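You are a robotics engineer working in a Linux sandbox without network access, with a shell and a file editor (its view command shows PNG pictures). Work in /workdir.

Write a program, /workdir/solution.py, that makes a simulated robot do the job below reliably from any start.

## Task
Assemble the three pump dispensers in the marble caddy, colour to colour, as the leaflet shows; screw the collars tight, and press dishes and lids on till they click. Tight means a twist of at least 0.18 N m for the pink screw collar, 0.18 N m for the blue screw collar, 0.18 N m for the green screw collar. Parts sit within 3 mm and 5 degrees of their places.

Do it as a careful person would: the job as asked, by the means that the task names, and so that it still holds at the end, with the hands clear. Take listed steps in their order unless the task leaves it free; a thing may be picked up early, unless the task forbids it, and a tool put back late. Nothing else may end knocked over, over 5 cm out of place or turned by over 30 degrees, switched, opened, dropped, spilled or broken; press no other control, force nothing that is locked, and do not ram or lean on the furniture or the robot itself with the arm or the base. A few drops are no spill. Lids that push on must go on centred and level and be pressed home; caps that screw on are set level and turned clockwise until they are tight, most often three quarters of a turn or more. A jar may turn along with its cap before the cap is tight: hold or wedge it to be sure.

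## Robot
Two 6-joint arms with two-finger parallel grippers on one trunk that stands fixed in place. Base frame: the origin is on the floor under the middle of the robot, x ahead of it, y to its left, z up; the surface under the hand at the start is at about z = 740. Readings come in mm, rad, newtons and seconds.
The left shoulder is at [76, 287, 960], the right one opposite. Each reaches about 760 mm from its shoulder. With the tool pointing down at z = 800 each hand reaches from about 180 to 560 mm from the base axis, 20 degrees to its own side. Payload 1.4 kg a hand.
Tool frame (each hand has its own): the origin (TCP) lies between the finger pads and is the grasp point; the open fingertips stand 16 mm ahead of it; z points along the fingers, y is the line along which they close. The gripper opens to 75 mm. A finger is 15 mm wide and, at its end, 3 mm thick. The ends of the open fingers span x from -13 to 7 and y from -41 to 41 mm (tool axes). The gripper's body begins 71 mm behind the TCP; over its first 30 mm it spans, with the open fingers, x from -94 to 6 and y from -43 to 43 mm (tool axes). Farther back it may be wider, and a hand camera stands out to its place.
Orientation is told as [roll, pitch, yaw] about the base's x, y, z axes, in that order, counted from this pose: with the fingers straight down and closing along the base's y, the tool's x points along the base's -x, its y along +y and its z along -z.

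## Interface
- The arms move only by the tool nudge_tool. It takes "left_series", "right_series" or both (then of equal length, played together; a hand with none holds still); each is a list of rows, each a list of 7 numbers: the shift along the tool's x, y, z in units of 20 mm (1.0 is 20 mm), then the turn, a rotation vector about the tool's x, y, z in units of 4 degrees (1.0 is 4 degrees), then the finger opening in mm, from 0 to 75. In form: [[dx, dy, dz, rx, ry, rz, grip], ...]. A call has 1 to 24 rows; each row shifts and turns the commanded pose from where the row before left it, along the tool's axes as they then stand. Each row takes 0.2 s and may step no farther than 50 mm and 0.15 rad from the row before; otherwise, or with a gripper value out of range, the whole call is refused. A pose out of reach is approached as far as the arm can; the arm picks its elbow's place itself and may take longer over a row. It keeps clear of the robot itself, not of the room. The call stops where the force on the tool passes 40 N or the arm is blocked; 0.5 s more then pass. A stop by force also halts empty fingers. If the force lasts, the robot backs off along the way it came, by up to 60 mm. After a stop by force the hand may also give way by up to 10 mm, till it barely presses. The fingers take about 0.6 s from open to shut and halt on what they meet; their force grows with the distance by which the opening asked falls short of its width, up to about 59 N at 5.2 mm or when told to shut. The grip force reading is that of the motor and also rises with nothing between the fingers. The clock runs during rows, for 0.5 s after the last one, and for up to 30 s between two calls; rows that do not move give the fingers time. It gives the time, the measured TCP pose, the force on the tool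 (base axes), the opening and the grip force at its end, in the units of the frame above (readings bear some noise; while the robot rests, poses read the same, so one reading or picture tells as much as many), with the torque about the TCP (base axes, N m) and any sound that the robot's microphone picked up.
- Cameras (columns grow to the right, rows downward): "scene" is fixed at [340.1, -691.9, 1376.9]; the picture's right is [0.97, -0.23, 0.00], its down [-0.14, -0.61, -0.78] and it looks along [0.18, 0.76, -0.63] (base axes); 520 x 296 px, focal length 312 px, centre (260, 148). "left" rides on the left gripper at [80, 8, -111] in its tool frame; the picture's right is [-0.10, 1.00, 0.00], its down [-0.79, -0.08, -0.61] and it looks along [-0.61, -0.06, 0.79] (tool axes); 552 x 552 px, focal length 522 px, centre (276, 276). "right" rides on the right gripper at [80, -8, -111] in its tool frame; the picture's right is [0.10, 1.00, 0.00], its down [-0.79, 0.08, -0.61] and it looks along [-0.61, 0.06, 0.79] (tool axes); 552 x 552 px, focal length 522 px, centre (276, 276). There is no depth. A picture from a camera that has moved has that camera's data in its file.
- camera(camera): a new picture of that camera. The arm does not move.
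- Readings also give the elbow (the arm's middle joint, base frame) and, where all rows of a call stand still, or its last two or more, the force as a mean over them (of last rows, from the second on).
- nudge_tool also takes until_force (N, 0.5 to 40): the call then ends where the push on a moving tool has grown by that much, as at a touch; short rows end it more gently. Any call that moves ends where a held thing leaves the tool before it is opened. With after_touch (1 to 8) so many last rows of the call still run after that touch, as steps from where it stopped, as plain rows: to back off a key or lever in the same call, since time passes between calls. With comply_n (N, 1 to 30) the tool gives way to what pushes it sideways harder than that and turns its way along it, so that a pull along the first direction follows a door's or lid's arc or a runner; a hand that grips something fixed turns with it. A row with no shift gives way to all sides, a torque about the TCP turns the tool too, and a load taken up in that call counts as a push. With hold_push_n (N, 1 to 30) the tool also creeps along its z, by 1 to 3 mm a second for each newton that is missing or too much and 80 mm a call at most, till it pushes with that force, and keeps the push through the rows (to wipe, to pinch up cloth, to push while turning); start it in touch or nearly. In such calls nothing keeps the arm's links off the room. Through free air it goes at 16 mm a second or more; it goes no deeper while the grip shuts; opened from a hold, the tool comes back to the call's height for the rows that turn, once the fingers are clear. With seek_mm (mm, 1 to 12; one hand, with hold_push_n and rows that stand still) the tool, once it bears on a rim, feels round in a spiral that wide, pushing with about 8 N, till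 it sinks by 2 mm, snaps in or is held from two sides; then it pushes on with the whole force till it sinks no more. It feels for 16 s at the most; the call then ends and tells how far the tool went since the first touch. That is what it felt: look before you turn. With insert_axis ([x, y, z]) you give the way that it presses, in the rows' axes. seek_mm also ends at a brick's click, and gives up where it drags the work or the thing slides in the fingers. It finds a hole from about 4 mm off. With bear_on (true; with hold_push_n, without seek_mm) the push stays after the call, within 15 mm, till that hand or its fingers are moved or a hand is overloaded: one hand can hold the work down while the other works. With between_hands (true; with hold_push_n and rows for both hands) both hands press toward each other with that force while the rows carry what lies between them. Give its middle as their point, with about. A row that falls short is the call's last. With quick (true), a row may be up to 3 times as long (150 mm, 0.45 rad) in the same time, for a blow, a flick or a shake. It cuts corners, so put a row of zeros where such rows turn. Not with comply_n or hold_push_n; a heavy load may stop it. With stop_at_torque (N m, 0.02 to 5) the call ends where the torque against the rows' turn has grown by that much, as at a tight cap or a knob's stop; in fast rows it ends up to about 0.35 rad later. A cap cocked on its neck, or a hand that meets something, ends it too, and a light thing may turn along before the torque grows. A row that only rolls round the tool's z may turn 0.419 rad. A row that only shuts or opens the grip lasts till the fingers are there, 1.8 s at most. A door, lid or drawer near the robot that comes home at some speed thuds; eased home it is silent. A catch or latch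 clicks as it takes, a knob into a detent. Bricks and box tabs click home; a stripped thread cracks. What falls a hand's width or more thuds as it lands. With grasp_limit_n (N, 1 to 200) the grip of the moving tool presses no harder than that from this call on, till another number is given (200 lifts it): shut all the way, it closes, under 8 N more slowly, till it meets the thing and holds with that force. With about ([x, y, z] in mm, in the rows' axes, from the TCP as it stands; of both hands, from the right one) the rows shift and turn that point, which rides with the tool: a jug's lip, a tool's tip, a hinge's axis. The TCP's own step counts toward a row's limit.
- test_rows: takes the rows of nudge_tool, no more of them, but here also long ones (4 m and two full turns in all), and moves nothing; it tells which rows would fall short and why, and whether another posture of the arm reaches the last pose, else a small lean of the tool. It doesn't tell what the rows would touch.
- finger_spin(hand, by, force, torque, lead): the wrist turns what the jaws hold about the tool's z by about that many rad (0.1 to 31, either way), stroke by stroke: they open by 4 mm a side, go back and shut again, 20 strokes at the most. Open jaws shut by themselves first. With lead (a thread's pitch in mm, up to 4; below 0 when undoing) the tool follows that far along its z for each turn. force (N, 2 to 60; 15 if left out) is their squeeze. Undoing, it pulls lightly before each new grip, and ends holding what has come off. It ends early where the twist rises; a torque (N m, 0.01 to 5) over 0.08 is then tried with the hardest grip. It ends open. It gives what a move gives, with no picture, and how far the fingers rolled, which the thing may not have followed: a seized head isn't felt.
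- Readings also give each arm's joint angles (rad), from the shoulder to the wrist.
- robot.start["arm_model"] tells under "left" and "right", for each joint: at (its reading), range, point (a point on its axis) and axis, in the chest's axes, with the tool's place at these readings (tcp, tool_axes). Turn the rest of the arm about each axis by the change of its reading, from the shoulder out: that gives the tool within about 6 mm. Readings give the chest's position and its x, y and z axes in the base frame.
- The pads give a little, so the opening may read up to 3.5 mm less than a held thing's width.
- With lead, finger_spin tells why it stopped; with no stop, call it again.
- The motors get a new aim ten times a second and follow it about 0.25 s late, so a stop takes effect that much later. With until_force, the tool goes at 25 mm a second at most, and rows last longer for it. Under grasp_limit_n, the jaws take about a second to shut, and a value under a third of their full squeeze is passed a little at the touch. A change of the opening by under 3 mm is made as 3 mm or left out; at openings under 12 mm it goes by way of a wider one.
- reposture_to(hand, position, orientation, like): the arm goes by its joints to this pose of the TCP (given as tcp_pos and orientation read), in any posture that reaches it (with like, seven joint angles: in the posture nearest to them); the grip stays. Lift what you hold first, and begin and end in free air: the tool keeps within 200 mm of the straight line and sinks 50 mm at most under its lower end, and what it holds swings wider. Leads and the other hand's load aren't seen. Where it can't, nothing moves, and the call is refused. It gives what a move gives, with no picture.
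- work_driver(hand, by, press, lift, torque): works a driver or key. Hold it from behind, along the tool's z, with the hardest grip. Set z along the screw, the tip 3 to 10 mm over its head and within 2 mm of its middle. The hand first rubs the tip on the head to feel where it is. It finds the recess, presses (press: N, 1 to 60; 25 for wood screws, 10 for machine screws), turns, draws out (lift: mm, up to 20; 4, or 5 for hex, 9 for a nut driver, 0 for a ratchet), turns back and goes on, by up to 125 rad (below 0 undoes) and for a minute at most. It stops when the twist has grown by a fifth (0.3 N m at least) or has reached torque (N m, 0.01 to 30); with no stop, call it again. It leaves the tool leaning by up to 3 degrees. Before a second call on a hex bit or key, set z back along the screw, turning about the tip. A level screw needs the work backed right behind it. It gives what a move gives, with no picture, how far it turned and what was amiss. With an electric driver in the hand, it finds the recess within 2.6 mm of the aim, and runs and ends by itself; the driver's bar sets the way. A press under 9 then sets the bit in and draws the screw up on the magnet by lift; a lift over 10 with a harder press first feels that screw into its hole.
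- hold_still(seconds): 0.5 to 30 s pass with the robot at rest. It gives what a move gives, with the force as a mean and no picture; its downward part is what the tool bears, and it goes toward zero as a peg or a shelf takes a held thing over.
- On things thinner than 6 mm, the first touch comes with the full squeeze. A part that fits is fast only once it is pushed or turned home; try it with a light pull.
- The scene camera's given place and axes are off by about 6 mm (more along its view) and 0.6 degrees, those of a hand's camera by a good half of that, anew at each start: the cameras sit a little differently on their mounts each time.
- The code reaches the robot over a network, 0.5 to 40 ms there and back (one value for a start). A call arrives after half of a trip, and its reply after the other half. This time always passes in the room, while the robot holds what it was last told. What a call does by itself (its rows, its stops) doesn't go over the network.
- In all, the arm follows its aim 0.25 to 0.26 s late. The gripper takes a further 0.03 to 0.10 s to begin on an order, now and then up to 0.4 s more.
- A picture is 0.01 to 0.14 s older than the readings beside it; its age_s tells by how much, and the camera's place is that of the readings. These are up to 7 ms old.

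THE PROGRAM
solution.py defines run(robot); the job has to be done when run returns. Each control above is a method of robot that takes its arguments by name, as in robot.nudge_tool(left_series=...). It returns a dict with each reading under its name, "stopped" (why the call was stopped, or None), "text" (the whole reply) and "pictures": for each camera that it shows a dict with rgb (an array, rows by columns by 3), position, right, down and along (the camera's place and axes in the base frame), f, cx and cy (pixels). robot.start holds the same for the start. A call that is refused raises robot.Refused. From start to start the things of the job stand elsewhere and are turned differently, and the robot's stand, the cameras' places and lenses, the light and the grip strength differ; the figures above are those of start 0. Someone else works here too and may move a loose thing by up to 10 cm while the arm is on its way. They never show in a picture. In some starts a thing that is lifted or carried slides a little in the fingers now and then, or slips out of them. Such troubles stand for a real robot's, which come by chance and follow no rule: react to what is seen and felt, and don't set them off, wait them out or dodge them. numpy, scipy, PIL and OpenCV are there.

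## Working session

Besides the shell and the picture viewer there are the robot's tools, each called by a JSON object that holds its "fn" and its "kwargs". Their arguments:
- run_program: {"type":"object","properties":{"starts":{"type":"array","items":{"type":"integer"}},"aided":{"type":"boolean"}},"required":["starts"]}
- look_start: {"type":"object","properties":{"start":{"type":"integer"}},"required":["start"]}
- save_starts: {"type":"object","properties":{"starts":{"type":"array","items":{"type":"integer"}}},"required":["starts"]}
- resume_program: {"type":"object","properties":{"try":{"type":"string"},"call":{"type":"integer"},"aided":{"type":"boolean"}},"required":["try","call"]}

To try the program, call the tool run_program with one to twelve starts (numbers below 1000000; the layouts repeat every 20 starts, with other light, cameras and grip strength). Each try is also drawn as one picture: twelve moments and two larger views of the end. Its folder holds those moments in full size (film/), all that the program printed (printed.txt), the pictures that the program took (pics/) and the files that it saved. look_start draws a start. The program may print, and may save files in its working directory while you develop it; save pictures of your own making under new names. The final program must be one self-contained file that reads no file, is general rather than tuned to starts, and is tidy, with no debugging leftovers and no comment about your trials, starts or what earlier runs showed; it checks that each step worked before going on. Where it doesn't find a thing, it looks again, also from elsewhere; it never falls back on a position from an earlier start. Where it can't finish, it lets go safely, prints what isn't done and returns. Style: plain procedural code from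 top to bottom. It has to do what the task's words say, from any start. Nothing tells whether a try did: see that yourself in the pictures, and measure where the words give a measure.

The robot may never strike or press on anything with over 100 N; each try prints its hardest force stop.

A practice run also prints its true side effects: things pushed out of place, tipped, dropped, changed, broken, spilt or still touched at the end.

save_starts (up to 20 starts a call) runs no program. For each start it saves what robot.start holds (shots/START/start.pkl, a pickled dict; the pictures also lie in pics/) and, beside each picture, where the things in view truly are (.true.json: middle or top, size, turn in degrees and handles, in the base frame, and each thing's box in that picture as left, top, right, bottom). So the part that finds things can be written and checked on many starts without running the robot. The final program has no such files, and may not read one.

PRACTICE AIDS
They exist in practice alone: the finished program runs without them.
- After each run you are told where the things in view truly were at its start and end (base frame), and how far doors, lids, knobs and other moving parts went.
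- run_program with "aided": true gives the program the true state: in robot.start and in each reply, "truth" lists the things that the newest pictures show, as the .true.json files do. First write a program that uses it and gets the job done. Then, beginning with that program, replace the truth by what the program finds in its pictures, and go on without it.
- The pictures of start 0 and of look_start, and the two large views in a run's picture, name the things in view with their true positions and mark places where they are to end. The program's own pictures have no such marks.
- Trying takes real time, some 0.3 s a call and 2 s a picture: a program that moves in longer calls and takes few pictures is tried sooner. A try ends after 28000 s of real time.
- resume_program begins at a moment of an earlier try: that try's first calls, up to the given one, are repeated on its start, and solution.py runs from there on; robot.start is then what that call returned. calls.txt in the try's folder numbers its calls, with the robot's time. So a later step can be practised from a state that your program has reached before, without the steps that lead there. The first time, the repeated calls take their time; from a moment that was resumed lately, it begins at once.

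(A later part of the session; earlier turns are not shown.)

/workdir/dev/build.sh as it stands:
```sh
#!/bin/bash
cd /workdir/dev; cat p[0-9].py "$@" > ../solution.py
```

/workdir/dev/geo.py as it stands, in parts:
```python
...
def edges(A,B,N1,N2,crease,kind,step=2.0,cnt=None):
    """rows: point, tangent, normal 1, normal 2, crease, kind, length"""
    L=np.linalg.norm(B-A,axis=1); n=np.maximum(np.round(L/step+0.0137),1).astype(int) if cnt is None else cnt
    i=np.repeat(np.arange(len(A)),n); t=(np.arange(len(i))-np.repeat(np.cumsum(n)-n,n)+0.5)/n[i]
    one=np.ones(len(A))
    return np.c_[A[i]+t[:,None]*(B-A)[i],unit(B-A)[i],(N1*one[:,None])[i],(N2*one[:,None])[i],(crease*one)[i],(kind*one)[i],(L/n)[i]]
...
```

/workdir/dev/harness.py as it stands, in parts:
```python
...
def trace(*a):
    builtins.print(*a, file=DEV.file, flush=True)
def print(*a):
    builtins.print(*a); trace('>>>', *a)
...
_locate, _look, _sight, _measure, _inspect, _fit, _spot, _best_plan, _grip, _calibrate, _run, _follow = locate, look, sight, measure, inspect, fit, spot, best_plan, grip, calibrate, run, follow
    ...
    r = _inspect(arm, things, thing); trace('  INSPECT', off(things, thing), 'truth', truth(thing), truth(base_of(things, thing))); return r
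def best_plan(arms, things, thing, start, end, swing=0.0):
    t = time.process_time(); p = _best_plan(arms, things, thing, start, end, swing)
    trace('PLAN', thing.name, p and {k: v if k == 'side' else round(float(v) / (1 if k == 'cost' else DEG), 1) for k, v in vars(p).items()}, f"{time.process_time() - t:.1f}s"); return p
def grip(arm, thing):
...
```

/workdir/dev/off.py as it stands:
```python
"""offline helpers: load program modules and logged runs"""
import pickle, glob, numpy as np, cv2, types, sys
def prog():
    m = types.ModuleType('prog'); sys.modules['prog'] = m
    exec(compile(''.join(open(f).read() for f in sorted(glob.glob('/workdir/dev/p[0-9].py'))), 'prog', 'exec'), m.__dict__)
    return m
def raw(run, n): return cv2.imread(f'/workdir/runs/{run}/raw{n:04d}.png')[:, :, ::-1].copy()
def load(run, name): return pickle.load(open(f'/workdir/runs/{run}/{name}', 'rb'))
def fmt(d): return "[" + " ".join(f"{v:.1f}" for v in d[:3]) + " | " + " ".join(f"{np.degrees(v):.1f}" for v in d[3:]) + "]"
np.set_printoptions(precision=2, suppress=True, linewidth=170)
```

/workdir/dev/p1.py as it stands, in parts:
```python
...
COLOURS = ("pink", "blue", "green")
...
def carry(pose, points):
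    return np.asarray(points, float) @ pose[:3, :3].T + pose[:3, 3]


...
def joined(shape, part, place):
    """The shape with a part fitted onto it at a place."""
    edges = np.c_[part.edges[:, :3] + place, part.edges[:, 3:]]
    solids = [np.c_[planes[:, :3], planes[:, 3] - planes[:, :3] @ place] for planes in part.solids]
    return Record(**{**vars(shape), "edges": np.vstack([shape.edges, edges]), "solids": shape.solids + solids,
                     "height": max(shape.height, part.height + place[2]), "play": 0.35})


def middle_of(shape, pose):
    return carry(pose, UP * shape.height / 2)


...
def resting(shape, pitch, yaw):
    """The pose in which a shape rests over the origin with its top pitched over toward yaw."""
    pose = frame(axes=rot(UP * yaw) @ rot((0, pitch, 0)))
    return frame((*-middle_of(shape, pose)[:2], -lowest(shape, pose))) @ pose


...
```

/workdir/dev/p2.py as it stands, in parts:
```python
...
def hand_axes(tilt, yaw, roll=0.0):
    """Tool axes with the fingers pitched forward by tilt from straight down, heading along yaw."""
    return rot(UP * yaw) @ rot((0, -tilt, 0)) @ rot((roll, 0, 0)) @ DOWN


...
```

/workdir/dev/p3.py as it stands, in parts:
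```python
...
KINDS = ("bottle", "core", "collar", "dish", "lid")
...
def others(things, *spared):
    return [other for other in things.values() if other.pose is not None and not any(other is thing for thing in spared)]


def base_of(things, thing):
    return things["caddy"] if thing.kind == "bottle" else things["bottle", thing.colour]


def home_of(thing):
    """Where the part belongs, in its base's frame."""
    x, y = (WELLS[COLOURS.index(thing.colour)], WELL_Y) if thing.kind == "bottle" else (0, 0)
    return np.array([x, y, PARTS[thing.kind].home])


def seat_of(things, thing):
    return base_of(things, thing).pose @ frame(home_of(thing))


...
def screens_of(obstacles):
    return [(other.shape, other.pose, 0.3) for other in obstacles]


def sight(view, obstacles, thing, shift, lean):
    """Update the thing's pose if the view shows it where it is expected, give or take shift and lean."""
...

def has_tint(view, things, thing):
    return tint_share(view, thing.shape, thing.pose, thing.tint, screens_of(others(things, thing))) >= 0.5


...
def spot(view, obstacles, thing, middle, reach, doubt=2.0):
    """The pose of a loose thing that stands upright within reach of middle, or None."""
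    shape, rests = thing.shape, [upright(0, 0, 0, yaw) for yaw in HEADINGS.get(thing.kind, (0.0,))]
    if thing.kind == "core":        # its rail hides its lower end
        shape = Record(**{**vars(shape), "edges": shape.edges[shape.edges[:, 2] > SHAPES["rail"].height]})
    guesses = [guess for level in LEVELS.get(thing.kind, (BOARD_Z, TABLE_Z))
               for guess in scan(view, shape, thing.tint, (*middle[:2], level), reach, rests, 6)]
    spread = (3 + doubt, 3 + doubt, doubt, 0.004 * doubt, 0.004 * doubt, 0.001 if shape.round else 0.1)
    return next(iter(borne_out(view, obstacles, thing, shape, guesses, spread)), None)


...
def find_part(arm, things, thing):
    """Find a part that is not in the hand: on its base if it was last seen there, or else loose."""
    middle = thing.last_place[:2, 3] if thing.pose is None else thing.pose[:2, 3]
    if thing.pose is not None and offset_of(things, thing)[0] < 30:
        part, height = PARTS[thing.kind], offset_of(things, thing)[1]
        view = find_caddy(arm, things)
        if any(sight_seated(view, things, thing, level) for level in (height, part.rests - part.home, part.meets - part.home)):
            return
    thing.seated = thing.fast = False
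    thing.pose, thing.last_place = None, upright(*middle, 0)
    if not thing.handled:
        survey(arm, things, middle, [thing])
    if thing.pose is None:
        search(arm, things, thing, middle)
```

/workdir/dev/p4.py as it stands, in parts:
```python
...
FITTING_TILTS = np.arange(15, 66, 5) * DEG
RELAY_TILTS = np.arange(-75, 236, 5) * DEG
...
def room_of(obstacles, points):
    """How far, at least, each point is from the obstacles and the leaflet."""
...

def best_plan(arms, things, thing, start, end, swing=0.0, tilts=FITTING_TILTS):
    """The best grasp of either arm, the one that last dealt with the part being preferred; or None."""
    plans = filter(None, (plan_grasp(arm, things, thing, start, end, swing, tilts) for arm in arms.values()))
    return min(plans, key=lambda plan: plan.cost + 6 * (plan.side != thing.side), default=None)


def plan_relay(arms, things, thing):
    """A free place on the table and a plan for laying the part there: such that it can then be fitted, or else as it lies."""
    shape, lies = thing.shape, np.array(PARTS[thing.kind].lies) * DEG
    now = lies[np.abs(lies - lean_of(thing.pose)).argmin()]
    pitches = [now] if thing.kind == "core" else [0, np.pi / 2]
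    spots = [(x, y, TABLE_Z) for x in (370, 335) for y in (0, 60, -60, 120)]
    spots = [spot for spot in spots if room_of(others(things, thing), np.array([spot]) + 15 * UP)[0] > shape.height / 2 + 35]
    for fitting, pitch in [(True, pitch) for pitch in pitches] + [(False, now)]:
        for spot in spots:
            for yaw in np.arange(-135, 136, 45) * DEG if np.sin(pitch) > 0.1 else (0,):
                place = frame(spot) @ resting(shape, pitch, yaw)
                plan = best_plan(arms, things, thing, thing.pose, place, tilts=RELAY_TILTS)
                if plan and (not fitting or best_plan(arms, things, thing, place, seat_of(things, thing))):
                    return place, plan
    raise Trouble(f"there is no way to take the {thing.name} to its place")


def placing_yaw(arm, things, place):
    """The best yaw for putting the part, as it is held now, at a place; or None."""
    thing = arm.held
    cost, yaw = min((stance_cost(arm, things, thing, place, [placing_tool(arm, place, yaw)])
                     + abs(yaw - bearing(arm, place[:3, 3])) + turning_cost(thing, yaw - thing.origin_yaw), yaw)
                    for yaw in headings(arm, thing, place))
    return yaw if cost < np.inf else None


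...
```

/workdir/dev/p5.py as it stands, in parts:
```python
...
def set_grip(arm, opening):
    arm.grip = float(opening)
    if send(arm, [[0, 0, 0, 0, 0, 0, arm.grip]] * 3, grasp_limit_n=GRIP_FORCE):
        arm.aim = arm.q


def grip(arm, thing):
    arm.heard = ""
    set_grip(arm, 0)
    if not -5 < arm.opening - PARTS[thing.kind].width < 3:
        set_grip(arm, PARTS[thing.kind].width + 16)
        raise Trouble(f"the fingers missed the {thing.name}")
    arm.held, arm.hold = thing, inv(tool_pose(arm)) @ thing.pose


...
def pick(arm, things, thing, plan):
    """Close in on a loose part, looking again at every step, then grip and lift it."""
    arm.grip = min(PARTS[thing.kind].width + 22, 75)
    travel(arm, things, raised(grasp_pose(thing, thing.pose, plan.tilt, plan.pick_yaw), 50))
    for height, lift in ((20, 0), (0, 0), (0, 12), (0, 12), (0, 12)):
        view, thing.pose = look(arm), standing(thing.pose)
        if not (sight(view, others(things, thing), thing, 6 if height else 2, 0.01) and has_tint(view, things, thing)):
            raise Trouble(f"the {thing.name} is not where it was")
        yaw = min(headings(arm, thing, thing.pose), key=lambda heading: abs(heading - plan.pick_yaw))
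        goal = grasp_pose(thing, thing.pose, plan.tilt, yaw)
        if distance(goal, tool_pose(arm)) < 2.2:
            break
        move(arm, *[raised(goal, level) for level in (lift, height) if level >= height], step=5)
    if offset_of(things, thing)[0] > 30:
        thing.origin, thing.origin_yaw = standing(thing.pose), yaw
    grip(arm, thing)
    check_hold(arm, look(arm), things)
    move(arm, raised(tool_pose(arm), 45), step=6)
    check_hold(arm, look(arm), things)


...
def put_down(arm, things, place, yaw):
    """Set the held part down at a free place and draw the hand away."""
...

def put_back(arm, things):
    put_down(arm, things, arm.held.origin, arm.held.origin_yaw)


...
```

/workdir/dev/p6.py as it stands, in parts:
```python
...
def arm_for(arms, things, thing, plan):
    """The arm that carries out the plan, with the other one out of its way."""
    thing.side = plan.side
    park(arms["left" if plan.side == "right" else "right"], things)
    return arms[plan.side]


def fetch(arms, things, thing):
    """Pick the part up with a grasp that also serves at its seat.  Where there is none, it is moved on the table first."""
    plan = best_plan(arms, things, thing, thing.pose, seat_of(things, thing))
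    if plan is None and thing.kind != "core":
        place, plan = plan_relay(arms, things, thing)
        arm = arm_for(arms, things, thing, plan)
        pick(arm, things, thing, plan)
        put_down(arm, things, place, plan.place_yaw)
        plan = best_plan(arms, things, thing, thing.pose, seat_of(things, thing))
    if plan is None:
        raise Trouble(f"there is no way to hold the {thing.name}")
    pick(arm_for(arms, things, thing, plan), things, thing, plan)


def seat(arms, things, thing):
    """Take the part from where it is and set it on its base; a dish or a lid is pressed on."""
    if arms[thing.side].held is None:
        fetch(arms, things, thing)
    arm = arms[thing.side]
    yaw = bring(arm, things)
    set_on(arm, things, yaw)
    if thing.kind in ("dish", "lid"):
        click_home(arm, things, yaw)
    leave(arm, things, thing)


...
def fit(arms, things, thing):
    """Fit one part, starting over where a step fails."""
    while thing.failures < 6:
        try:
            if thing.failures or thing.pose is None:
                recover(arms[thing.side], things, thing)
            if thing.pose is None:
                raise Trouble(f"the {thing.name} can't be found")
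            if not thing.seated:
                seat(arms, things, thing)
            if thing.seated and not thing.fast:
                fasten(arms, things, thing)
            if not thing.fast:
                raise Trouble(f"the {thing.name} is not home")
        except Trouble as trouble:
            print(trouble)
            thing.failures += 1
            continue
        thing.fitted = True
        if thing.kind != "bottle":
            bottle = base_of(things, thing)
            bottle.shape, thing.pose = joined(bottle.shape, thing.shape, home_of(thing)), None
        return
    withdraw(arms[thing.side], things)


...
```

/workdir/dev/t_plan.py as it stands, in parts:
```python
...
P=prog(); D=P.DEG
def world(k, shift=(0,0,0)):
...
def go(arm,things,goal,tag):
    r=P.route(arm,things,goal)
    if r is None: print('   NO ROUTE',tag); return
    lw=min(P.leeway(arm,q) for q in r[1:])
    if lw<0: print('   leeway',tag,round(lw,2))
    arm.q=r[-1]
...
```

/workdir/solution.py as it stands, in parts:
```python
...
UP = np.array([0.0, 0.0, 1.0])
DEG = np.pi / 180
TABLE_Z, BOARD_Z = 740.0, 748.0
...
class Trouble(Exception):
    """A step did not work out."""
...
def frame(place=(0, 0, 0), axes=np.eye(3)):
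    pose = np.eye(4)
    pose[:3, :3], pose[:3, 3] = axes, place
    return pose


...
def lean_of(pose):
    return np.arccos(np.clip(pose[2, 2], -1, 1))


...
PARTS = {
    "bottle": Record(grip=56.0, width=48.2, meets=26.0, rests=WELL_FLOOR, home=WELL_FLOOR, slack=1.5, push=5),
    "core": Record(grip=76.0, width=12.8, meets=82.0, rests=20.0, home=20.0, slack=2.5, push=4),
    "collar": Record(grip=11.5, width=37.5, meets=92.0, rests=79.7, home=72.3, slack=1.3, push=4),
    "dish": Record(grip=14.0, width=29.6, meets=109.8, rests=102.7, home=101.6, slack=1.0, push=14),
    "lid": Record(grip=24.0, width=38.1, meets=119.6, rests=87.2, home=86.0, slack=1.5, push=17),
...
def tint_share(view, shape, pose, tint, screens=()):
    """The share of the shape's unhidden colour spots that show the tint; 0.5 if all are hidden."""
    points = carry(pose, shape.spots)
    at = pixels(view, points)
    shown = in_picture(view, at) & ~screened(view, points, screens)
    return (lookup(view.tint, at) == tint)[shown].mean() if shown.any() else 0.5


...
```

```bash
cd /workdir && ./py - <<'E'
import re
def sub(path, a, b):
    s=open(path).read(); assert s.count(a)==1, (path, a[:60], s.count(a)); open(path,'w').write(s.replace(a,b))
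# p3
sub('dev/p3.py','''    """The pose of a loose thing that stands upright within reach of middle, or None."""''','''    """The fit of a loose thing that stands upright within reach of middle, or None."""''')
sub('dev/p3.py','''    if not thing.handled:
''','''    if not thing.handled or thing.kind == "core":
''')
sub('dev/p3.py','''def has_tint(view, things, thing):
    return tint_share(view, thing.shape, thing.pose, thing.tint, screens_of(others(things, thing))) >= 0.5''','''def has_tint(view, things, thing):
    """Whether the thing shows its colour; a dish mirrors any colour."""
    return thing.kind == "dish" or tint_share(view, thing.shape, thing.pose, thing.tint, screens_of(others(things, thing))) >= 0.5''')
# p4
s=open('dev/p4.py').read()
a=s.index('def plan_relay'); b=s.index('def placing_yaw')
s=s[:a]+'''def free_places(things, thing, pitch):
    """The poses in which the part can be laid on the table before the caddy, pitched over by so much."""
    points = np.array([(x, y, TABLE_Z) for x in (370, 335) for y in (0, 60, -60, 120)])
    points = points[room_of(others(things, thing), points + 15 * UP) > thing.shape.height / 2 + 35]
    yaws = np.array([0, 45, -45, 90, -90, 135, -135, 180]) * DEG if np.sin(pitch) > 0.1 else (0.0,)
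    return [frame(point) @ resting(thing.shape, pitch, yaw) for point in points for yaw in yaws]


def plan_relay(arms, things, thing):
    """A free place on the table and a plan for laying the part there: such that it can then be fitted, or else as it lies."""
    lies = np.array(PARTS[thing.kind].lies) * DEG
    now = lies[np.abs(lies - lean_of(thing.pose)).argmin()]
    pitches = [now] if thing.kind == "core" else [0, np.pi / 2]
    for fitting, pitch in [(True, pitch) for pitch in pitches] + [(False, now)]:
        for place in free_places(things, thing, pitch):
            plan = best_plan(arms, things, thing, thing.pose, place, tilts=RELAY_TILTS)
            if plan and (not fitting or best_plan(arms, things, thing, place, seat_of(things, thing))):
                return place, plan
    raise Trouble(f"there is no way to take the {thing.name} to its place")


'''+s[b:]
open('dev/p4.py','w').write(s)
# p5
sub('dev/p5.py','''    arm.heard = ""
    set_grip(arm, 0)''','''    arm.heard, thing.handled = "", True
    set_grip(arm, 0)''')
sub('dev/p5.py','''        if not (sight(view, others(things, thing), thing, 6 if height else 2, 0.01) and has_tint(view, things, thing)):''','''        lean = 0.08 if lean_of(thing.pose) > 0.1 else 0.01
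        if not (sight(view, others(things, thing), thing, 6 if height else 2, lean) and has_tint(view, things, thing)):''')
sub('dev/p5.py','''def put_back(arm, things):
    put_down(arm, things, arm.held.origin, arm.held.origin_yaw)
''','''def put_aside(arm, things):
    """Put the held part back where it came from, or else on any free place that the hand reaches."""
    thing = arm.held
    for place in [thing.origin] + [free for pitch in PARTS[thing.kind].lies for free in free_places(things, thing, pitch * DEG)]:
        yaw = placing_yaw(arm, things, place)
        if yaw is not None:
            put_down(arm, things, place, yaw)
            return
    raise Trouble(f"there is no place to put the {thing.name} down")
''')
sub('dev/p5.py','''            put_back(arm, things)
''','''            put_aside(arm, things)
''')
# p6
sub('dev/p6.py','''            put_back(arm, things)
''','''            put_aside(arm, things)
''')
s=open('dev/p6.py').read()
a=s.index('def fetch'); b=s.index('def seat(')
s=s[:a]+'''def fetch(arms, things, thing):
    """Pick the part up with a grasp that also serves at its seat.  Where there is none, it is moved on the table first."""
    for _ in range(4):
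        plan = best_plan(arms, things, thing, thing.pose, seat_of(things, thing))
        if plan:
            pick(arm_for(arms, things, thing, plan), things, thing, plan)
            return
        place, plan = plan_relay(arms, things, thing)
        arm = arm_for(arms, things, thing, plan)
        pick(arm, things, thing, plan)
        put_down(arm, things, place, plan.place_yaw)
    raise Trouble(f"there is no way to hold the {thing.name}")


'''+s[b:]
s=s.replace('thing.failures < 6','thing.failures < 8')
open('dev/p6.py','w').write(s)
sub('dev/harness.py','''def best_plan(arms, things, thing, start, end, swing=0.0):
    t = time.process_time(); p = _best_plan(arms, things, thing, start, end, swing)
    trace(''','''def best_plan(arms, things, thing, start, end, swing=0.0, tilts=FITTING_TILTS):
    t = time.process_time(); p = _best_plan(arms, things, thing, start, end, swing, tilts)
    if p or tilts is FITTING_TILTS: trace(''')
E
dev/build.sh harness.py && ./py -m pyflakes solution.py 2>&1 | head; cd dev && time ../py t_plan.py nom 0 5 11
```

```text
python3.13: No module named pyflakes
0 gbot l30,-18,0(8) bbot l20,-18,0(8) pbot l15,-18,-0(8) gcor l30,13,-38(7) bcor l25,23,-31(6) pcor l20,1,-24(6) pcol r35,98,44(8) screw r35,44~30(3) bcol r30,86,39(8) screw r30,39~30(3) gcol r15,-3,32(7) screw r25,32~30(2) pdis r35,19,44(7) bdis r30,8,39(7) gdis r20,-3,32(6) plid r35,-3,44(6) blid r30,15,39(5) glid r25,6,32(5) 26s
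5 gbot l30,14,0(8) bbot l20,14,0(8) pbot l15,14,0(7) gcor l30,8,-38(7) bcor l25,21,-31(6) pcor l20,-4,-24(6) pcol r35,97,44(8) screw r35,44~30(3) bcol r30,-66,39(8) screw r30,39~30(3) gcol r15,-5,33(6) screw r25,33~30(2) pdis r35,18,44(8) bdis r30,7,39(7) gdis r20,-4,33(6) plid r35,-3,44(6) blid r30,15,39(5) glid r25,6,33(5) 26s
   leeway rest -0.01
11 gbot l30,-1,-0(7) bbot l20,-1,-0(7) pbot l15,-1,-0(7) gcor l30,70,-38(7) bcor l25,22,-31(6) pcor l20,-3,-24(6) pcol r35,97,44(8) screw r35,44~30(3) bcol r30,84,39(8) screw r30,39~30(3) gcol r15,-5,32(6) screw r25,32~30(2) pdis r35,18,44(8) bdis r30,7,39(7) gdis r20,-4,32(6) plid r35,-3,44(6) blid r30,15,39(5) glid r25,6,32(5) 27s
real	1m19.678s
user	1m19.443s
sys	0m0.114s
```

```bash
cd /workdir/dev && cat > t_fall.py <<'E'
from t_plan import *
rng=np.random.default_rng(int(sys.argv[1]))
def staged(k,kind,colour):
    arms,things=world(k)
    for a in arms.values(): go(a,things,P.frame((300,a.sign*330,985),P.hand_axes(15*D,0)),'rest')
    for kd in P.KINDS:
        for c in P.COLOURS[::-1] if kd in P.KINDS[:2] else P.COLOURS:
            t=things[kd,c]
            if (kd,c)==(kind,colour): return arms,things,t
            t.pose=P.seat_of(things,t); t.fitted=True
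            if kd!='bottle':
                b=P.base_of(things,t); b.shape,t.pose=P.joined(b.shape,t.shape,P.home_of(t)),None
for n in range(int(sys.argv[2])):
    kind=P.KINDS[n%5] if len(sys.argv)<4 else sys.argv[3]; c=P.COLOURS[rng.integers(3)]
    arms,things,t=staged(rng.integers(20),kind,c)
    o=t.pose[:2,3]; s=P.seat_of(things,t)[:2,3]
    while True:
        pitch=rng.choice(P.PARTS[kind].lies); yaw=rng.uniform(-180,180)
        xy=o+(s-o)*rng.uniform()+rng.normal(size=2)*50
        pose=P.frame((*xy,748 if abs(xy[1]-20)>190 else 740))@P.resting(t.shape,pitch*D,yaw*D)
        if P.room_of(P.others(things,t),P.carry(pose,t.shape.edges[:,:3])).min()>1: break
    t.pose=pose; t0=time.time(); out=[]
    try:
        for _ in range(4):
            p=P.best_plan(arms,things,t,t.pose,P.seat_of(things,t))
            if p: out.append(f'FIT {p.side[0]}{p.tilt/D:.0f},{p.pick_yaw/D:.0f},{p.place_yaw/D:.0f}'); break
            place,p=P.plan_relay(arms,things,t); t.pose=place; t.side=p.side
            out.append(f'relay {p.side[0]}{p.tilt/D:.0f},{p.pick_yaw/D:.0f},{p.place_yaw/D:.0f}->{place[:2,3].astype(int).tolist()} lean{P.lean_of(place)/D:.0f}')
        else: out.append('LOOP')
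    except P.Trouble as e: out.append('NONE')
    room=P.room_of(P.others(things,t),P.middle_of(t.shape,pose)[None])[0]
    print(t.name,xy.astype(int),f'p{pitch} y{yaw:.0f} room{room:.0f}:',' | '.join(out),f'{time.time()-t0:.0f}s',flush=True)
E
(timeout 500 ../py t_fall.py 1 20 > /tmp/f1.txt 2>&1 &  timeout 500 ../py t_fall.py 2 20 > /tmp/f2.txt 2>&1; wait); cat /tmp/f1.txt /tmp/f2.txt
```

```text
blue bottle [505 203] p90 y118 room54: relay l-45,-62,90->[335, 120] lean0 | FIT l25,-90,-90 2s
green core [390 198] p109 y-132 room59: FIT l65,-132,-38 0s
pink collar [348   8] p0 y-5 room92: FIT r35,47,44 2s
pink dish [ 407 -107] p180 y33 room54: relay r140,119,90->[370, 51] lean90 | FIT l50,90,-24 34s
green lid [ 539 -167] p90 y91 room100: relay r120,91,135->[383, -13] lean90 | FIT r65,135,32 5s
green bottle [553 205] p0 y-178 room64: FIT l35,2,-0 0s
blue core [427 217] p109 y81 room39: relay l-70,-99,-90->[335, 17] lean109 | FIT l65,90,-31 2s
blue collar [ 361 -169] p180 y-92 room67: relay r140,113,90->[370, 50] lean90 | FIT l50,90,-16 45s
green dish [ 449 -324] p180 y71 room52: relay r140,-94,90->[370, 51] lean90 | FIT l50,90,-38 43s
blue lid [ 415 -116] p90 y31 room56: relay r105,31,135->[383, -13] lean90 | FIT r65,135,9 4s
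blue bottle [453 304] p0 y-48 room32: FIT l20,42,0 0s
pink core [430 135] p81 y93 room10: FIT l65,93,-69 0s
blue collar [ 390 -186] p90 y-4 room43: relay r105,-4,135->[377, -7] lean90 | FIT r60,135,24 5s
pink dish [ 403 -137] p0 y-35 room80: FIT r40,-35,44 2s
green lid [ 500 -170] p90 y-97 room100: FIT r50,-97,33 0s
pink bottle [512 300] p90 y8 room107: relay l105,8,-135->[363, 28] lean90 | FIT l65,-135,-90 3s
green core [343 500] p109 y146 room54: FIT l65,146,-38 0s
pink collar [448 -99] p180 y-134 room30: relay r230,42,135->[362, -52] lean90 | FIT r65,-45,14 23s
green dish [418 -89] p90 y130 room33: FIT r50,130,32 0s
blue lid [ 611 -209] p180 y-90 room63: relay r230,-6,135->[356, -46] lean90 | FIT r65,-45,9 27s
green bottle [573 462] p0 y113 room81: FIT l35,23,0 0s
pink core [346 117] p81 y153 room94: relay l-70,-27,-45->[366, -31] lean81 | FIT r65,135,44 3s
blue collar [ 394 -125] p0 y141 room36: FIT r25,28,39 2s
blue dish [604  46] p0 y-41 room70: FIT l40,-55,-31 1s
green lid [ 505 -216] p90 y-118 room147: relay r-35,62,134->[370, 0] lean0 | FIT r20,44,33 3s
pink bottle [453 200] p90 y157 room51: relay l-45,-23,90->[335, 120] lean0 | FIT l15,0,0 2s
blue core [514 373] p109 y167 room98: relay l-75,-13,-90->[335, 17] lean109 | FIT l65,90,-31 2s
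pink collar [ 380 -195] p90 y-65 room31: relay r-75,115,-45->[377, -7] lean90 | FIT r65,135,14 5s
blue dish [ 402 -243] p90 y-178 room73: relay r-75,2,-45->[376, -6] lean90 | FIT r65,135,39 5s
green lid [ 515 -200] p180 y-16 room131: relay r230,12,135->[356, -46] lean90 | FIT r65,-45,33 79s
pink bottle [571 151] p90 y-161 room48: relay l-40,19,90->[335, 120] lean0 | FIT l15,-0,0 2s
pink core [482 241] p81 y-41 room46: relay l100,-41,-45->[303, 31] lean81 | FIT r65,-45,44 1s
blue collar [ 338 -164] p90 y105 room76: FIT r60,105,24 0s
blue dish [ 466 -213] p90 y77 room36: relay r115,77,135->[376, -6] lean90 | FIT r65,135,39 3s
blue lid [415  34] p90 y-12 room25: relay r120,-12,135->[383, -13] lean90 | FIT r65,135,9 2s
pink bottle [490 198] p90 y-11 room48: relay l105,-11,-135->[363, 28] lean90 | FIT l65,-135,-90 4s
pink core [397 196] p109 y-93 room57: relay l80,-93,90->[335, 17] lean109 | FIT l65,90,-69 3s
pink collar [ 407 -136] p180 y-28 room30: relay r140,115,90->[370, 50] lean90 | FIT l50,90,-24 20s
pink dish [ 489 -134] p0 y64 room28: FIT r40,-9,44 1s
blue lid [ 554 -189] p180 y-140 room52: relay r230,-17,135->[356, -46] lean90 | FIT r65,-45,9 59s
```

```bash
cd /workdir && ./py - <<'E'
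def sub(path, a, b):
    s=open(path).read(); assert s.count(a)==1, (path, a[:60], s.count(a)); open(path,'w').write(s.replace(a,b))
sub('dev/p4.py','''    pitches = [now] if thing.kind == "core" else [0, np.pi / 2]
''','''    pitches = [now] if thing.kind == "core" else [pitch for pitch in (0, np.pi / 2) if now - pitch < 2]
''')
E
dev/build.sh harness.py
```

```text
(no output)
```

{"fn": "run_program", "kwargs": {"starts": [3,9,17,5], "aided": true}}

```text
start 3: the program ran to its end; ended at 1318 s after 746 calls; force stops 0; side effects: none; picture: runs/026_start3/film.png
truly, at the start (base frame, mm): marble dispenser caddy middle [483.0, 40.0, 753.0], turned -90.0 degrees; pink square bottle middle [510.0, 365.0, 789.0], turned -95.0 degrees; pink pump core middle [395.0, 299.0, 795.0], turned -95.0 degrees; blue square bottle middle [504.0, 290.0, 789.0], turned -95.0 degrees; blue pump core middle [407.0, 449.0, 795.0], turned -95.0 degrees; green square bottle middle [516.0, 440.0, 789.0], turned -95.0 degrees; green pump core middle [401.0, 374.0, 795.0], turned -95.0 degrees; pink screw collar middle [363.0, -180.0, 758.0], turned -87.0 degrees; steel pump dish middle [441.0, -176.0, 757.0], turned -87.0 degrees; pink dust lid middle [527.0, -321.0, 767.0], turned -87.0 degrees; blue screw collar middle [367.0, -255.0, 758.0], turned -87.0 degrees; steel pump dish middle [445.0, -250.0, 757.0], turned -87.0 degrees; blue dust lid middle [519.0, -171.0, 767.0], turned -87.0 degrees; green screw collar middle [371.0, -330.0, 758.0], turned -87.0 degrees; steel pump dish middle [449.0, -325.0, 757.0], turned -87.0 degrees; green dust lid middle [523.0, -246.0, 767.0], turned -87.0 degrees
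truly, at the end (base frame, mm): marble dispenser caddy middle [483.0, 40.0, 753.0], turned -90.0 degrees; pink square bottle middle [487.0, 108.0, 789.0], turned -90.0 degrees; pink pump core middle [488.0, 108.0, 813.0], turned -112.0 degrees; blue square bottle middle [487.0, 40.0, 789.0], turned -90.0 degrees; blue pump core middle [487.0, 40.0, 813.0], turned -143.0 degrees; green square bottle middle [487.0, -28.0, 789.0], turned -90.0 degrees; green pump core middle [487.0, -28.0, 813.0], turned -133.0 degrees; pink dust lid middle [487.0, 108.0, 854.0], turned -42.0 degrees; blue dust lid middle [487.0, 40.0, 854.0], turned -65.0 degrees; green dust lid middle [487.0, -28.0, 854.0], turned -62.0 degrees; left pump dispenser parts board middle [459.0, 369.0, 762.0], turned -95.0 degrees; right pump dispenser parts board middle [445.0, -250.0, 744.0], turned -87.0 degrees
the blue dish is not where it was
the pink lid does not go on
All three dispensers are assembled.
cpu 141 calls 746

start 9: the program ran to its end; ended at 1333 s after 753 calls; force stops 0; side effects: none; picture: runs/026_start9/film.png
truly, at the start (base frame, mm): marble dispenser caddy middle [483.0, 40.0, 753.0], turned -90.0 degrees; pink square bottle middle [488.0, 351.0, 789.0], turned -78.0 degrees; pink pump core middle [396.0, 255.0, 795.0], turned -78.0 degrees; blue square bottle middle [504.0, 278.0, 789.0], turned -78.0 degrees; blue pump core middle [365.0, 401.0, 795.0], turned -78.0 degrees; green square bottle middle [472.0, 425.0, 789.0], turned -78.0 degrees; green pump core middle [380.0, 328.0, 795.0], turned -78.0 degrees; pink screw collar middle [350.0, -167.0, 758.0], turned -93.0 degrees; steel pump dish middle [428.0, -172.0, 757.0], turned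 -93.0 degrees; pink dust lid middle [497.0, -326.0, 767.0], turned -93.0 degrees; blue screw collar middle [346.0, -242.0, 758.0], turned -93.0 degrees; steel pump dish middle [424.0, -247.0, 757.0], turned -93.0 degrees; blue dust lid middle [506.0, -176.0, 767.0], turned -93.0 degrees; green screw collar middle [342.0, -317.0, 758.0], turned -93.0 degrees; steel pump dish middle [419.0, -322.0, 757.0], turned -93.0 degrees; green dust lid middle [502.0, -251.0, 767.0], turned -93.0 degrees
truly, at the end (base frame, mm): marble dispenser caddy middle [483.0, 40.0, 753.0], turned -90.0 degrees; pink square bottle middle [487.0, 108.0, 789.0], turned -90.0 degrees; pink pump core middle [488.0, 108.0, 813.0], turned -90.0 degrees; blue square bottle middle [487.0, 40.0, 789.0], turned -90.0 degrees; blue pump core middle [488.0, 40.0, 813.0], turned -135.0 degrees; green square bottle middle [487.0, -28.0, 789.0], turned -90.0 degrees; green pump core middle [487.0, -28.0, 813.0], turned -118.0 degrees; pink dust lid middle [487.0, 108.0, 854.0], turned -48.0 degrees; blue dust lid middle [487.0, 40.0, 854.0], turned -71.0 degrees; green dust lid middle [487.0, -28.0, 854.0], turned -68.0 degrees; left pump dispenser parts board middle [438.0, 341.0, 762.0], turned -78.0 degrees; right pump dispenser parts board middle [424.0, -247.0, 744.0], turned -93.0 degrees
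All three dispensers are assembled.
cpu 141 calls 753

start 17: the program ran to its end; ended at 1227 s after 680 calls; force stops 0; side effects: none; picture: runs/026_start17/film.png
truly, at the start (base frame, mm): marble dispenser caddy middle [483.0, 40.0, 753.0], turned -90.0 degrees; pink square bottle middle [503.0, 384.0, 789.0], turned -85.0 degrees; pink pump core middle [400.0, 300.0, 795.0], turned -85.0 degrees; blue square bottle middle [509.0, 309.0, 789.0], turned -85.0 degrees; blue pump core middle [387.0, 449.0, 795.0], turned -85.0 degrees; green square bottle middle [496.0, 459.0, 789.0], turned -85.0 degrees; green pump core middle [393.0, 374.0, 795.0], turned -85.0 degrees; pink screw collar middle [355.0, -167.0, 758.0], turned -94.0 degrees; steel pump dish middle [433.0, -173.0, 757.0], turned -94.0 degrees; pink dust lid middle [499.0, -328.0, 767.0], turned -94.0 degrees; blue screw collar middle [349.0, -242.0, 758.0], turned -94.0 degrees; steel pump dish middle [427.0, -247.0, 757.0], turned -94.0 degrees; blue dust lid middle [511.0, -179.0, 767.0], turned -94.0 degrees; green screw collar middle [344.0, -316.0, 758.0], turned -94.0 degrees; steel pump dish middle [422.0, -322.0, 757.0], turned -94.0 degrees; green dust lid middle [505.0, -253.0, 767.0], turned -94.0 degrees
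truly, at the end (base frame, mm): marble dispenser caddy middle [483.0, 40.0, 753.0], turned -90.0 degrees; pink square bottle middle [487.0, 108.0, 789.0], turned -90.0 degrees; pink pump core middle [487.0, 108.0, 813.0], turned -111.0 degrees; blue square bottle middle [487.0, 40.0, 789.0], turned -90.0 degrees; blue pump core middle [487.0, 41.0, 813.0], turned -135.0 degrees; green square bottle middle [487.0, -28.0, 789.0], turned -90.0 degrees; green pump core middle [487.0, -28.0, 813.0], turned -136.0 degrees; pink dust lid middle [487.0, 108.0, 854.0], turned -108.0 degrees; blue dust lid middle [487.0, 40.0, 854.0], turned -71.0 degrees; green dust lid middle [487.0, -28.0, 854.0], turned -69.0 degrees; left pump dispenser parts board middle [452.0, 379.0, 762.0], turned -85.0 degrees; right pump dispenser parts board middle [427.0, -247.0, 744.0], turned -94.0 degrees
the pink lid is not where it was
All three dispensers are assembled.
cpu 131 calls 680

start 5: the program ran to its end; ended at 1211 s after 679 calls; force stops 0; side effects: none; picture: runs/026_start5/film.png
truly, at the start (base frame, mm): marble dispenser caddy middle [483.0, 40.0, 753.0], turned -90.0 degrees; pink square bottle middle [502.0, 377.0, 789.0], turned -76.0 degrees; pink pump core middle [413.0, 277.0, 795.0], turned -76.0 degrees; blue square bottle middle [520.0, 304.0, 789.0], turned -76.0 degrees; green square bottle middle [484.0, 449.0, 789.0], turned -76.0 degrees; pink screw collar middle [365.0, -177.0, 758.0], turned -90.0 degrees; steel pump dish middle [443.0, -177.0, 757.0], turned -90.0 degrees; pink dust lid middle [521.0, -327.0, 767.0], turned -90.0 degrees; blue screw collar middle [365.0, -252.0, 758.0], turned -90.0 degrees; steel pump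 dish middle [443.0, -252.0, 757.0], turned -90.0 degrees; blue dust lid middle [521.0, -177.0, 767.0], turned -90.0 degrees; green screw collar middle [365.0, -327.0, 758.0], turned -90.0 degrees; steel pump dish middle [443.0, -327.0, 757.0], turned -90.0 degrees; green dust lid middle [521.0, -252.0, 767.0], turned -90.0 degrees; right pump dispenser parts board middle [443.0, -252.0, 744.0], turned -90.0 degrees; left pump dispenser parts board middle [453.0, 364.0, 762.0], turned -76.0 degrees
truly, at the end (base frame, mm): marble dispenser caddy middle [483.0, 40.0, 753.0], turned -90.0 degrees; pink square bottle middle [487.0, 108.0, 789.0], turned -90.0 degrees; pink pump core middle [488.0, 108.0, 813.0], turned -114.0 degrees; blue square bottle middle [487.0, 40.0, 789.0], turned -91.0 degrees; blue pump core middle [487.0, 40.0, 813.0], turned -135.0 degrees; green square bottle middle [487.0, -28.0, 789.0], turned -91.0 degrees; green pump core middle [488.0, -28.0, 813.0], turned -126.0 degrees; pink dust lid middle [487.0, 108.0, 854.0], turned -45.0 degrees; blue dust lid middle [487.0, 40.0, 854.0], turned -67.0 degrees; green screw collar middle [487.0, -28.0, 831.0], turned -67.0 degrees; green dust lid middle [487.0, -28.0, 854.0], turned -65.0 degrees; left pump dispenser parts board middle [452.0, 365.0, 762.0], turned -76.0 degrees; right pump dispenser parts board middle [443.0, -252.0, 744.0], turned -90.0 degrees
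All three dispensers are assembled.
cpu 131 calls 679
```

```bash
cd /workdir && awk '/CHECKPOINT lid_pink/,/CHECKPOINT lid_blue/' runs/026_start3/trace.txt | grep -v "^ #" | grep -E "OFF|PLAN|>>>|push|grip|!|INSPECT|pink lid" | cut -c1-170 | head -120
```

```text
PLAN pink lid {'side': 'right', 'cost': 6.1, 'tilt': 40.0, 'swing': 0.0, 'pick_yaw': -2.7, 'place_yaw': 42.5} 1.5s
     pink lid ok q 1.00 n 50 tint 1.00 [0.8 -0.2 1.9 | -0.1 -0.1 0.0]
     pink lid ok q 1.00 n 78 tint 1.00 [0.4 0.4 -0.6 | -0.1 0.3 0.0]
     pink lid ok q 0.95 n 74 tint 0.88 [0.4 0.1 0.2 | -0.0 -0.1 -0.0]
  grip 37.4 36.3 part in tool [-1.84 -0.17 -0.59]
     pink lid ok q 0.90 n 49 tint 0.62 [-0.7 -0.7 0.1 | 0.4 0.3 0.0]
     pink lid ok q 0.98 n 49 tint 0.62 [0.6 -0.0 -0.2 | -0.4 -0.4 0.1]
     pink lid ok q 0.94 n 48 tint 0.88 [0.1 0.1 -0.0 | 0.1 -0.1 0.1]
     pink lid ok q 0.98 n 49 tint 0.88 [0.1 0.1 -0.0 | 0.2 -0.1 0.0]
  OFF [2.0 3.0 44.5 | 0.2 0.6 0.0] truth ([490.0, 111.0, 899.0], -41.0, 1) ([487.0, 108.0, 789.0], -90.0, 0)
     pink lid ok q 0.98 n 49 tint 0.88 [0.0 0.0 -0.0 | 0.0 -0.0 0.0]
  OFF [0.8 -1.1 34.9 | -0.2 -0.0 0.0] truth ([489.0, 107.0, 888.0], -42.0, 1) ([487.0, 108.0, 789.0], -90.0, 0)
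     pink lid ok q 0.98 n 49 tint 0.88 [-0.0 -0.0 0.0 | -0.1 0.0 0.0]
  OFF [2.7 0.8 33.5 | 1.2 -1.7 0.0] truth ([492.0, 111.0, 888.0], -42.0, 0) ([488.0, 109.0, 790.0], -90.0, 1)
     pink lid ok q 0.94 n 48 tint 0.88 [0.0 0.0 -0.0 | 0.0 0.0 0.0]
  OFF [3.9 3.0 44.8 | -0.7 0.3 0.0] truth ([491.0, 111.0, 899.0], -42.0, 1) ([487.0, 108.0, 789.0], -90.0, 0)
     pink lid ok q 0.98 n 49 tint 0.88 [-0.0 -0.0 0.0 | 0.0 0.0 0.0]
  OFF [0.1 -0.6 35.3 | -0.5 -0.0 0.0] truth ([488.0, 108.0, 889.0], -42.0, 1) ([487.0, 108.0, 789.0], -90.0, 0)
     pink lid ok q 0.98 n 41 tint 0.88 [0.0 0.0 -0.0 | -0.0 0.0 0.0]
  OFF [1.8 2.5 33.7 | 1.6 -1.6 0.0] truth ([491.0, 113.0, 888.0], -42.0, 1) ([488.0, 109.0, 790.0], -90.0, 1)
     pink lid ok q 0.95 n 48 tint 0.88 [-0.0 -0.0 0.0 | -0.0 0.0 0.0]
  OFF [1.9 5.4 46.4 | -0.2 0.9 0.0] truth ([490.0, 113.0, 901.0], -42.0, 1) ([487.0, 108.0, 789.0], -90.0, 0)
     pink lid ok q 0.95 n 49 tint 0.88 [-0.0 -0.0 -0.0 | 0.1 -0.0 0.0]
  OFF [-1.6 0.6 38.0 | 0.2 0.1 0.0] truth ([487.0, 110.0, 891.0], -42.0, 1) ([487.0, 108.0, 789.0], -90.0, 0)
     pink lid ok q 0.98 n 50 tint 0.88 [-0.0 -0.0 0.0 | -0.1 0.0 0.0]
  OFF [2.4 4.0 34.4 | 1.4 -2.1 0.0] truth ([491.0, 113.0, 888.0], -41.0, 1) ([488.0, 109.0, 789.0], -90.0, 1)
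     pink lid ok q 0.98 n 50 tint 0.88 [0.0 0.0 -0.0 | 0.0 -0.1 0.0]
  OFF [2.6 3.2 43.8 | -0.5 0.3 0.0] truth ([490.0, 111.0, 897.0], -41.0, 1) ([487.0, 108.0, 789.0], -90.0, 0)
     pink lid ok q 0.98 n 50 tint 0.88 [-0.0 0.0 -0.0 | 0.0 0.0 0.0]
  OFF [-0.9 -0.2 37.7 | -0.3 0.3 0.0] truth ([487.0, 109.0, 891.0], -41.0, 1) ([487.0, 108.0, 789.0], -90.0, 0)
     pink lid ok q 0.98 n 42 tint 0.88 [0.0 0.0 0.0 | -0.1 0.0 0.0]
  OFF [2.0 2.3 33.6 | 1.5 -1.7 0.0] truth ([491.0, 112.0, 888.0], -41.0, 1) ([488.0, 109.0, 790.0], -90.0, 1)
     pink lid ok q 0.98 n 50 tint 0.88 [0.0 0.0 -0.0 | 0.1 -0.0 0.0]
  OFF [3.8 4.1 43.2 | -0.5 0.4 0.0] truth ([491.0, 112.0, 897.0], -42.0, 1) ([487.0, 108.0, 789.0], -90.0, 0)
     pink lid ok q 0.98 n 50 tint 0.88 [0.0 0.0 -0.0 | 0.0 0.0 0.0]
  OFF [-1.3 -0.8 34.3 | -0.4 0.5 0.0] truth ([487.0, 108.0, 888.0], -42.0, 2) ([487.0, 108.0, 789.0], -90.0, 0)
     pink lid ok q 0.98 n 50 tint 0.88 [-0.0 -0.0 0.0 | -0.1 0.0 0.0]
  OFF [1.9 2.2 33.9 | 1.6 -1.8 0.0] truth ([491.0, 112.0, 888.0], -42.0, 1) ([488.0, 109.0, 790.0], -90.0, 1)
     pink lid ok q 0.98 n 50 tint 0.88 [-0.0 -0.0 0.0 | -0.1 0.0 0.0]
  OFF [3.8 4.8 46.5 | -0.1 0.4 0.0] truth ([491.0, 113.0, 901.0], -42.0, 1) ([487.0, 108.0, 789.0], -90.0, 0)
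     pink lid ok q 0.98 n 50 tint 0.88 [-0.0 -0.0 0.0 | 0.0 0.0 0.0]
  OFF [-1.2 -0.2 36.6 | -0.0 0.3 0.0] truth ([487.0, 108.0, 890.0], -42.0, 1) ([487.0, 108.0, 789.0], -90.0, 0)
     pink lid ok q 0.98 n 45 tint 0.88 [0.0 0.0 -0.0 | 0.1 -0.0 -0.0]
  OFF [1.5 2.0 33.2 | 1.8 -2.1 0.0] truth ([491.0, 112.0, 887.0], -42.0, 1) ([488.0, 109.0, 790.0], -90.0, 1)
>>> the pink lid does not go on
     pink lid ok q 0.98 n 50 tint 0.88 [-0.1 -0.1 0.0 | -0.2 0.1 0.0]
     pink lid ok q 0.98 n 50 tint 0.88 [0.1 0.1 -0.0 | 0.1 -0.1 -0.0]
  OFF [4.0 1.7 46.7 | 0.5 -0.1 0.0] truth ([491.0, 109.0, 901.0], -42.0, 0) ([487.0, 108.0, 789.0], -90.0, 0)
     pink lid ok q 0.97 n 49 tint 0.88 [0.0 0.0 -0.0 | 0.1 -0.0 -0.0]
  OFF [0.0 -0.5 41.0 | 0.0 -0.3 0.0] truth ([488.0, 108.0, 895.0], -42.0, 1) ([487.0, 108.0, 789.0], -90.0, 0)
     pink lid ok q 0.92 n 47 tint 0.88 [0.0 0.0 0.0 | -0.0 0.0 0.0]
  OFF [1.0 0.8 27.1 | 0.4 -0.5 0.0] truth ([489.0, 109.0, 881.0], -42.0, 0) ([487.0, 108.0, 789.0], -90.0, 0)
  push 3.0 rows 14 F [-0.5, -0.8, 0.0] T [-0.01, -0.01, 0.03] yaw 43
     pink lid ok q 0.95 n 49 tint 0.86 [-0.1 -0.1 0.0 | -0.0 -0.0 0.0]
  OFF [-0.2 -0.1 1.5 | 0.5 -0.4 0.0] truth ([487.0, 109.0, 855.0], -42.0, 0) ([487.0, 108.0, 789.0], -90.0, 0)
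  !685 None snap
  push 17.0 rows 17 F [0.4, -0.9, 0.4] T [-0.01, 0.02, -0.01] yaw 43
     pink lid ok q 0.81 n 71 tint 1.00 [-0.7 -0.6 -0.9 | 0.6 -0.4 0.0]
  INSPECT [-0.7 -0.6 0.6 | 0.6 -0.4 0.0] truth ([487.0, 108.0, 854.0], -42.0, 0) ([487.0, 108.0, 789.0], -90.0, 0)
```

```bash
cd /workdir && cat > dev/stat.py <<'E'
import sys,glob,re,collections,numpy as np
C=collections.defaultdict(list)
for f in sorted(sum([glob.glob(f'/workdir/runs/{r}_start*/trace.txt') for r in sys.argv[1:]],[])):
    txt=open(f).read()
    for blk in txt.split('CHECKPOINT ')[1:]:
        name=blk.split()[0]
        C[name].append(len(re.findall(r'^  OFF',blk,re.M)))
for k,v in C.items(): print(k.ljust(14),f'{np.mean(v):.1f}',v)
E
mv dev/stat.py dev/st.py; ./py dev/st.py 024 026
```

```text
bottle_green   2.7 [4, 2, 2, 2, 2, 3, 2, 2, 3, 3, 2, 3, 2, 4, 4, 3]
bottle_blue    2.6 [3, 2, 2, 2, 3, 4, 2, 2, 2, 3, 2, 2, 2, 5, 3, 3]
bottle_pink    2.6 [3, 3, 2, 2, 3, 3, 2, 3, 2, 3, 3, 3, 2, 3, 2, 2]
core_green     3.7 [4, 4, 3, 3, 3, 3, 4, 5, 5, 3, 5, 4, 3, 3, 4, 3]
core_blue      3.2 [3, 3, 3, 3, 4, 3, 4, 3, 3, 3, 3, 3, 3, 3, 3, 4]
core_pink      3.2 [3, 3, 4, 3, 3, 3, 3, 3, 3, 3, 4, 3, 4, 3, 3, 3]
collar_pink    4.2 [8, 4, 6, 3, 5, 2, 3, 4, 6, 4, 5, 3, 3, 3, 4, 5]
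collar_blue    3.5 [5, 2, 4, 3, 6, 4, 2, 3, 5, 3, 4, 2, 3, 5, 3, 2]
collar_green   3.4 [3, 2, 3, 2, 7, 3, 2, 2, 8, 3, 4, 4, 2, 3, 2, 5]
dish_pink      4.5 [4, 7, 5, 3, 6, 3, 3, 4, 4, 9, 3, 3, 3, 6, 5, 4]
dish_blue      4.1 [5, 3, 3, 4, 3, 2, 3, 4, 2, 3, 6, 7, 5, 4, 4, 7]
dish_green     3.2 [2, 2, 2, 4, 3, 2, 4, 3, 2, 5, 4, 4, 3, 6, 3, 3]
lid_pink       5.7 [6, 4, 4, 4, 3, 6, 3, 6, 3, 3, 8, 0, 5, 22, 3, 11]
lid_blue       5.5 [5, 4, 5, 4, 4, 4, 4, 5, 3, 5, 10, 6, 5, 5, 14]
lid_green      4.7 [4, 3, 3, 6, 4, 6, 4, 6, 4, 3, 3, 5, 3, 4, 13]
```

```bash
cd /workdir && awk '/CHECKPOINT lid_pink/,0' runs/026_start5/trace.txt | grep -E "OFF|PLAN|>>>|push|grip|!|INSPECT" | cut -c1-130 | head -120
```

```text
PLAN pink lid {'side': 'right', 'cost': 6.3, 'tilt': 40.0, 'swing': 0.0, 'pick_yaw': -2.3, 'place_yaw': 43.2} 1.5s
  grip 37.4 37.9 part in tool [-1.67 -0.03 -0.17]
  OFF [1.0 -0.9 46.3 | 0.6 0.0 0.0] truth ([489.0, 107.0, 900.0], -45.0, 1) ([487.0, 108.0, 789.0], -90.0, 0)
  OFF [-0.3 -1.9 20.9 | 0.1 0.6 0.0] truth ([488.0, 107.0, 874.0], -45.0, 1) ([487.0, 108.0, 789.0], -90.0, 0)
  push 3.0 rows 12 F [1.7, 0.5, 0.5] T [-0.02, 0.02, -0.01] yaw 43
  OFF [-0.2 -0.4 1.7 | 0.1 -0.3 0.0] truth ([488.0, 108.0, 855.0], -45.0, 1) ([487.0, 108.0, 789.0], -90.0, 0)
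  !620 None snap
  push 17.0 rows 17 F [-1.8, -0.4, -0.3] T [0.0, -0.03, 0.04] yaw 43
  INSPECT [-0.6 -0.5 0.5 | 0.6 -0.2 0.0] truth ([487.0, 108.0, 854.0], -45.0, 0) ([487.0, 108.0, 789.0], -90.0, 0)
PLAN blue lid {'side': 'right', 'cost': 5.3, 'tilt': 35.0, 'swing': 0.0, 'pick_yaw': 15.2, 'place_yaw': 38.2} 2.1s
  grip 37.8 39.7 part in tool [ 0.57 -0.2  -0.21]
  OFF [1.2 -1.2 44.9 | -0.1 -0.1 0.0] truth ([488.0, 38.0, 899.0], -67.0, 0) ([487.0, 40.0, 789.0], -91.0, 0)
  OFF [1.9 -0.6 42.3 | 0.1 -0.4 0.0] truth ([488.0, 39.0, 897.0], -67.0, 0) ([487.0, 40.0, 789.0], -91.0, 0)
  OFF [1.3 -0.9 40.6 | 0.1 -0.3 0.0] truth ([488.0, 39.0, 895.0], -67.0, 0) ([487.0, 40.0, 789.0], -91.0, 0)
  OFF [-1.3 -1.6 21.1 | 0.3 -0.1 0.0] truth ([486.0, 39.0, 875.0], -67.0, 0) ([487.0, 40.0, 789.0], -91.0, 0)
  push 3.0 rows 12 F [-3.0, -3.1, -0.4] T [0.04, -0.04, 0.01] yaw 39
  OFF [-0.3 -0.0 1.5 | 0.4 -0.2 0.0] truth ([488.0, 40.0, 855.0], -67.0, 0) ([487.0, 40.0, 789.0], -91.0, 0)
  !648 None snap
  push 17.0 rows 17 F [-1.5, -0.8, 1.5] T [0.01, -0.04, 0.02] yaw 39
  INSPECT [-0.3 -0.1 0.0 | 0.2 -0.2 0.0] truth ([487.0, 40.0, 854.0], -67.0, 0) ([487.0, 40.0, 789.0], -91.0, 0)
PLAN green lid {'side': 'right', 'cost': 4.8, 'tilt': 30.0, 'swing': 0.0, 'pick_yaw': 6.6, 'place_yaw': 32.2} 1.9s
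  grip 37.4 40.0 part in tool [-1.    1.1   0.26]
  OFF [-0.0 -0.7 46.1 | 0.5 -0.1 0.0] truth ([487.0, -29.0, 900.0], -64.0, 1) ([487.0, -28.0, 789.0], -90.0, 0)
  OFF [-0.5 -2.2 19.3 | 0.2 0.3 0.0] truth ([487.0, -31.0, 873.0], -65.0, 1) ([487.0, -28.0, 789.0], -90.0, 0)
  push 3.0 rows 12 F [1.4, 0.1, 2.8] T [0.06, 0.05, 0.03] yaw 32
  OFF [1.4 -0.7 5.4 | 1.1 -0.2 0.0] truth ([489.0, -28.0, 859.0], -65.0, 0) ([487.0, -28.0, 789.0], -91.0, 0)
  push 3.0 rows 8 F [-1.7, -1.4, 0.0] T [-0.02, -0.05, 0.02] yaw 32
  OFF [-0.4 0.1 1.4 | -0.4 -0.1 0.0] truth ([487.0, -27.0, 855.0], -65.0, 1) ([487.0, -28.0, 789.0], -91.0, 0)
  !674 None snap
  push 17.0 rows 17 F [0.5, 0.1, 3.2] T [0.04, 0.06, 0.01] yaw 32
  INSPECT [-0.0 0.1 -0.3 | 0.2 -0.0 0.0] truth ([487.0, -28.0, 854.0], -65.0, 0) ([487.0, -28.0, 789.0], -91.0, 0)
>>> All three dispensers are assembled.
>>> cpu 131 calls 679
```

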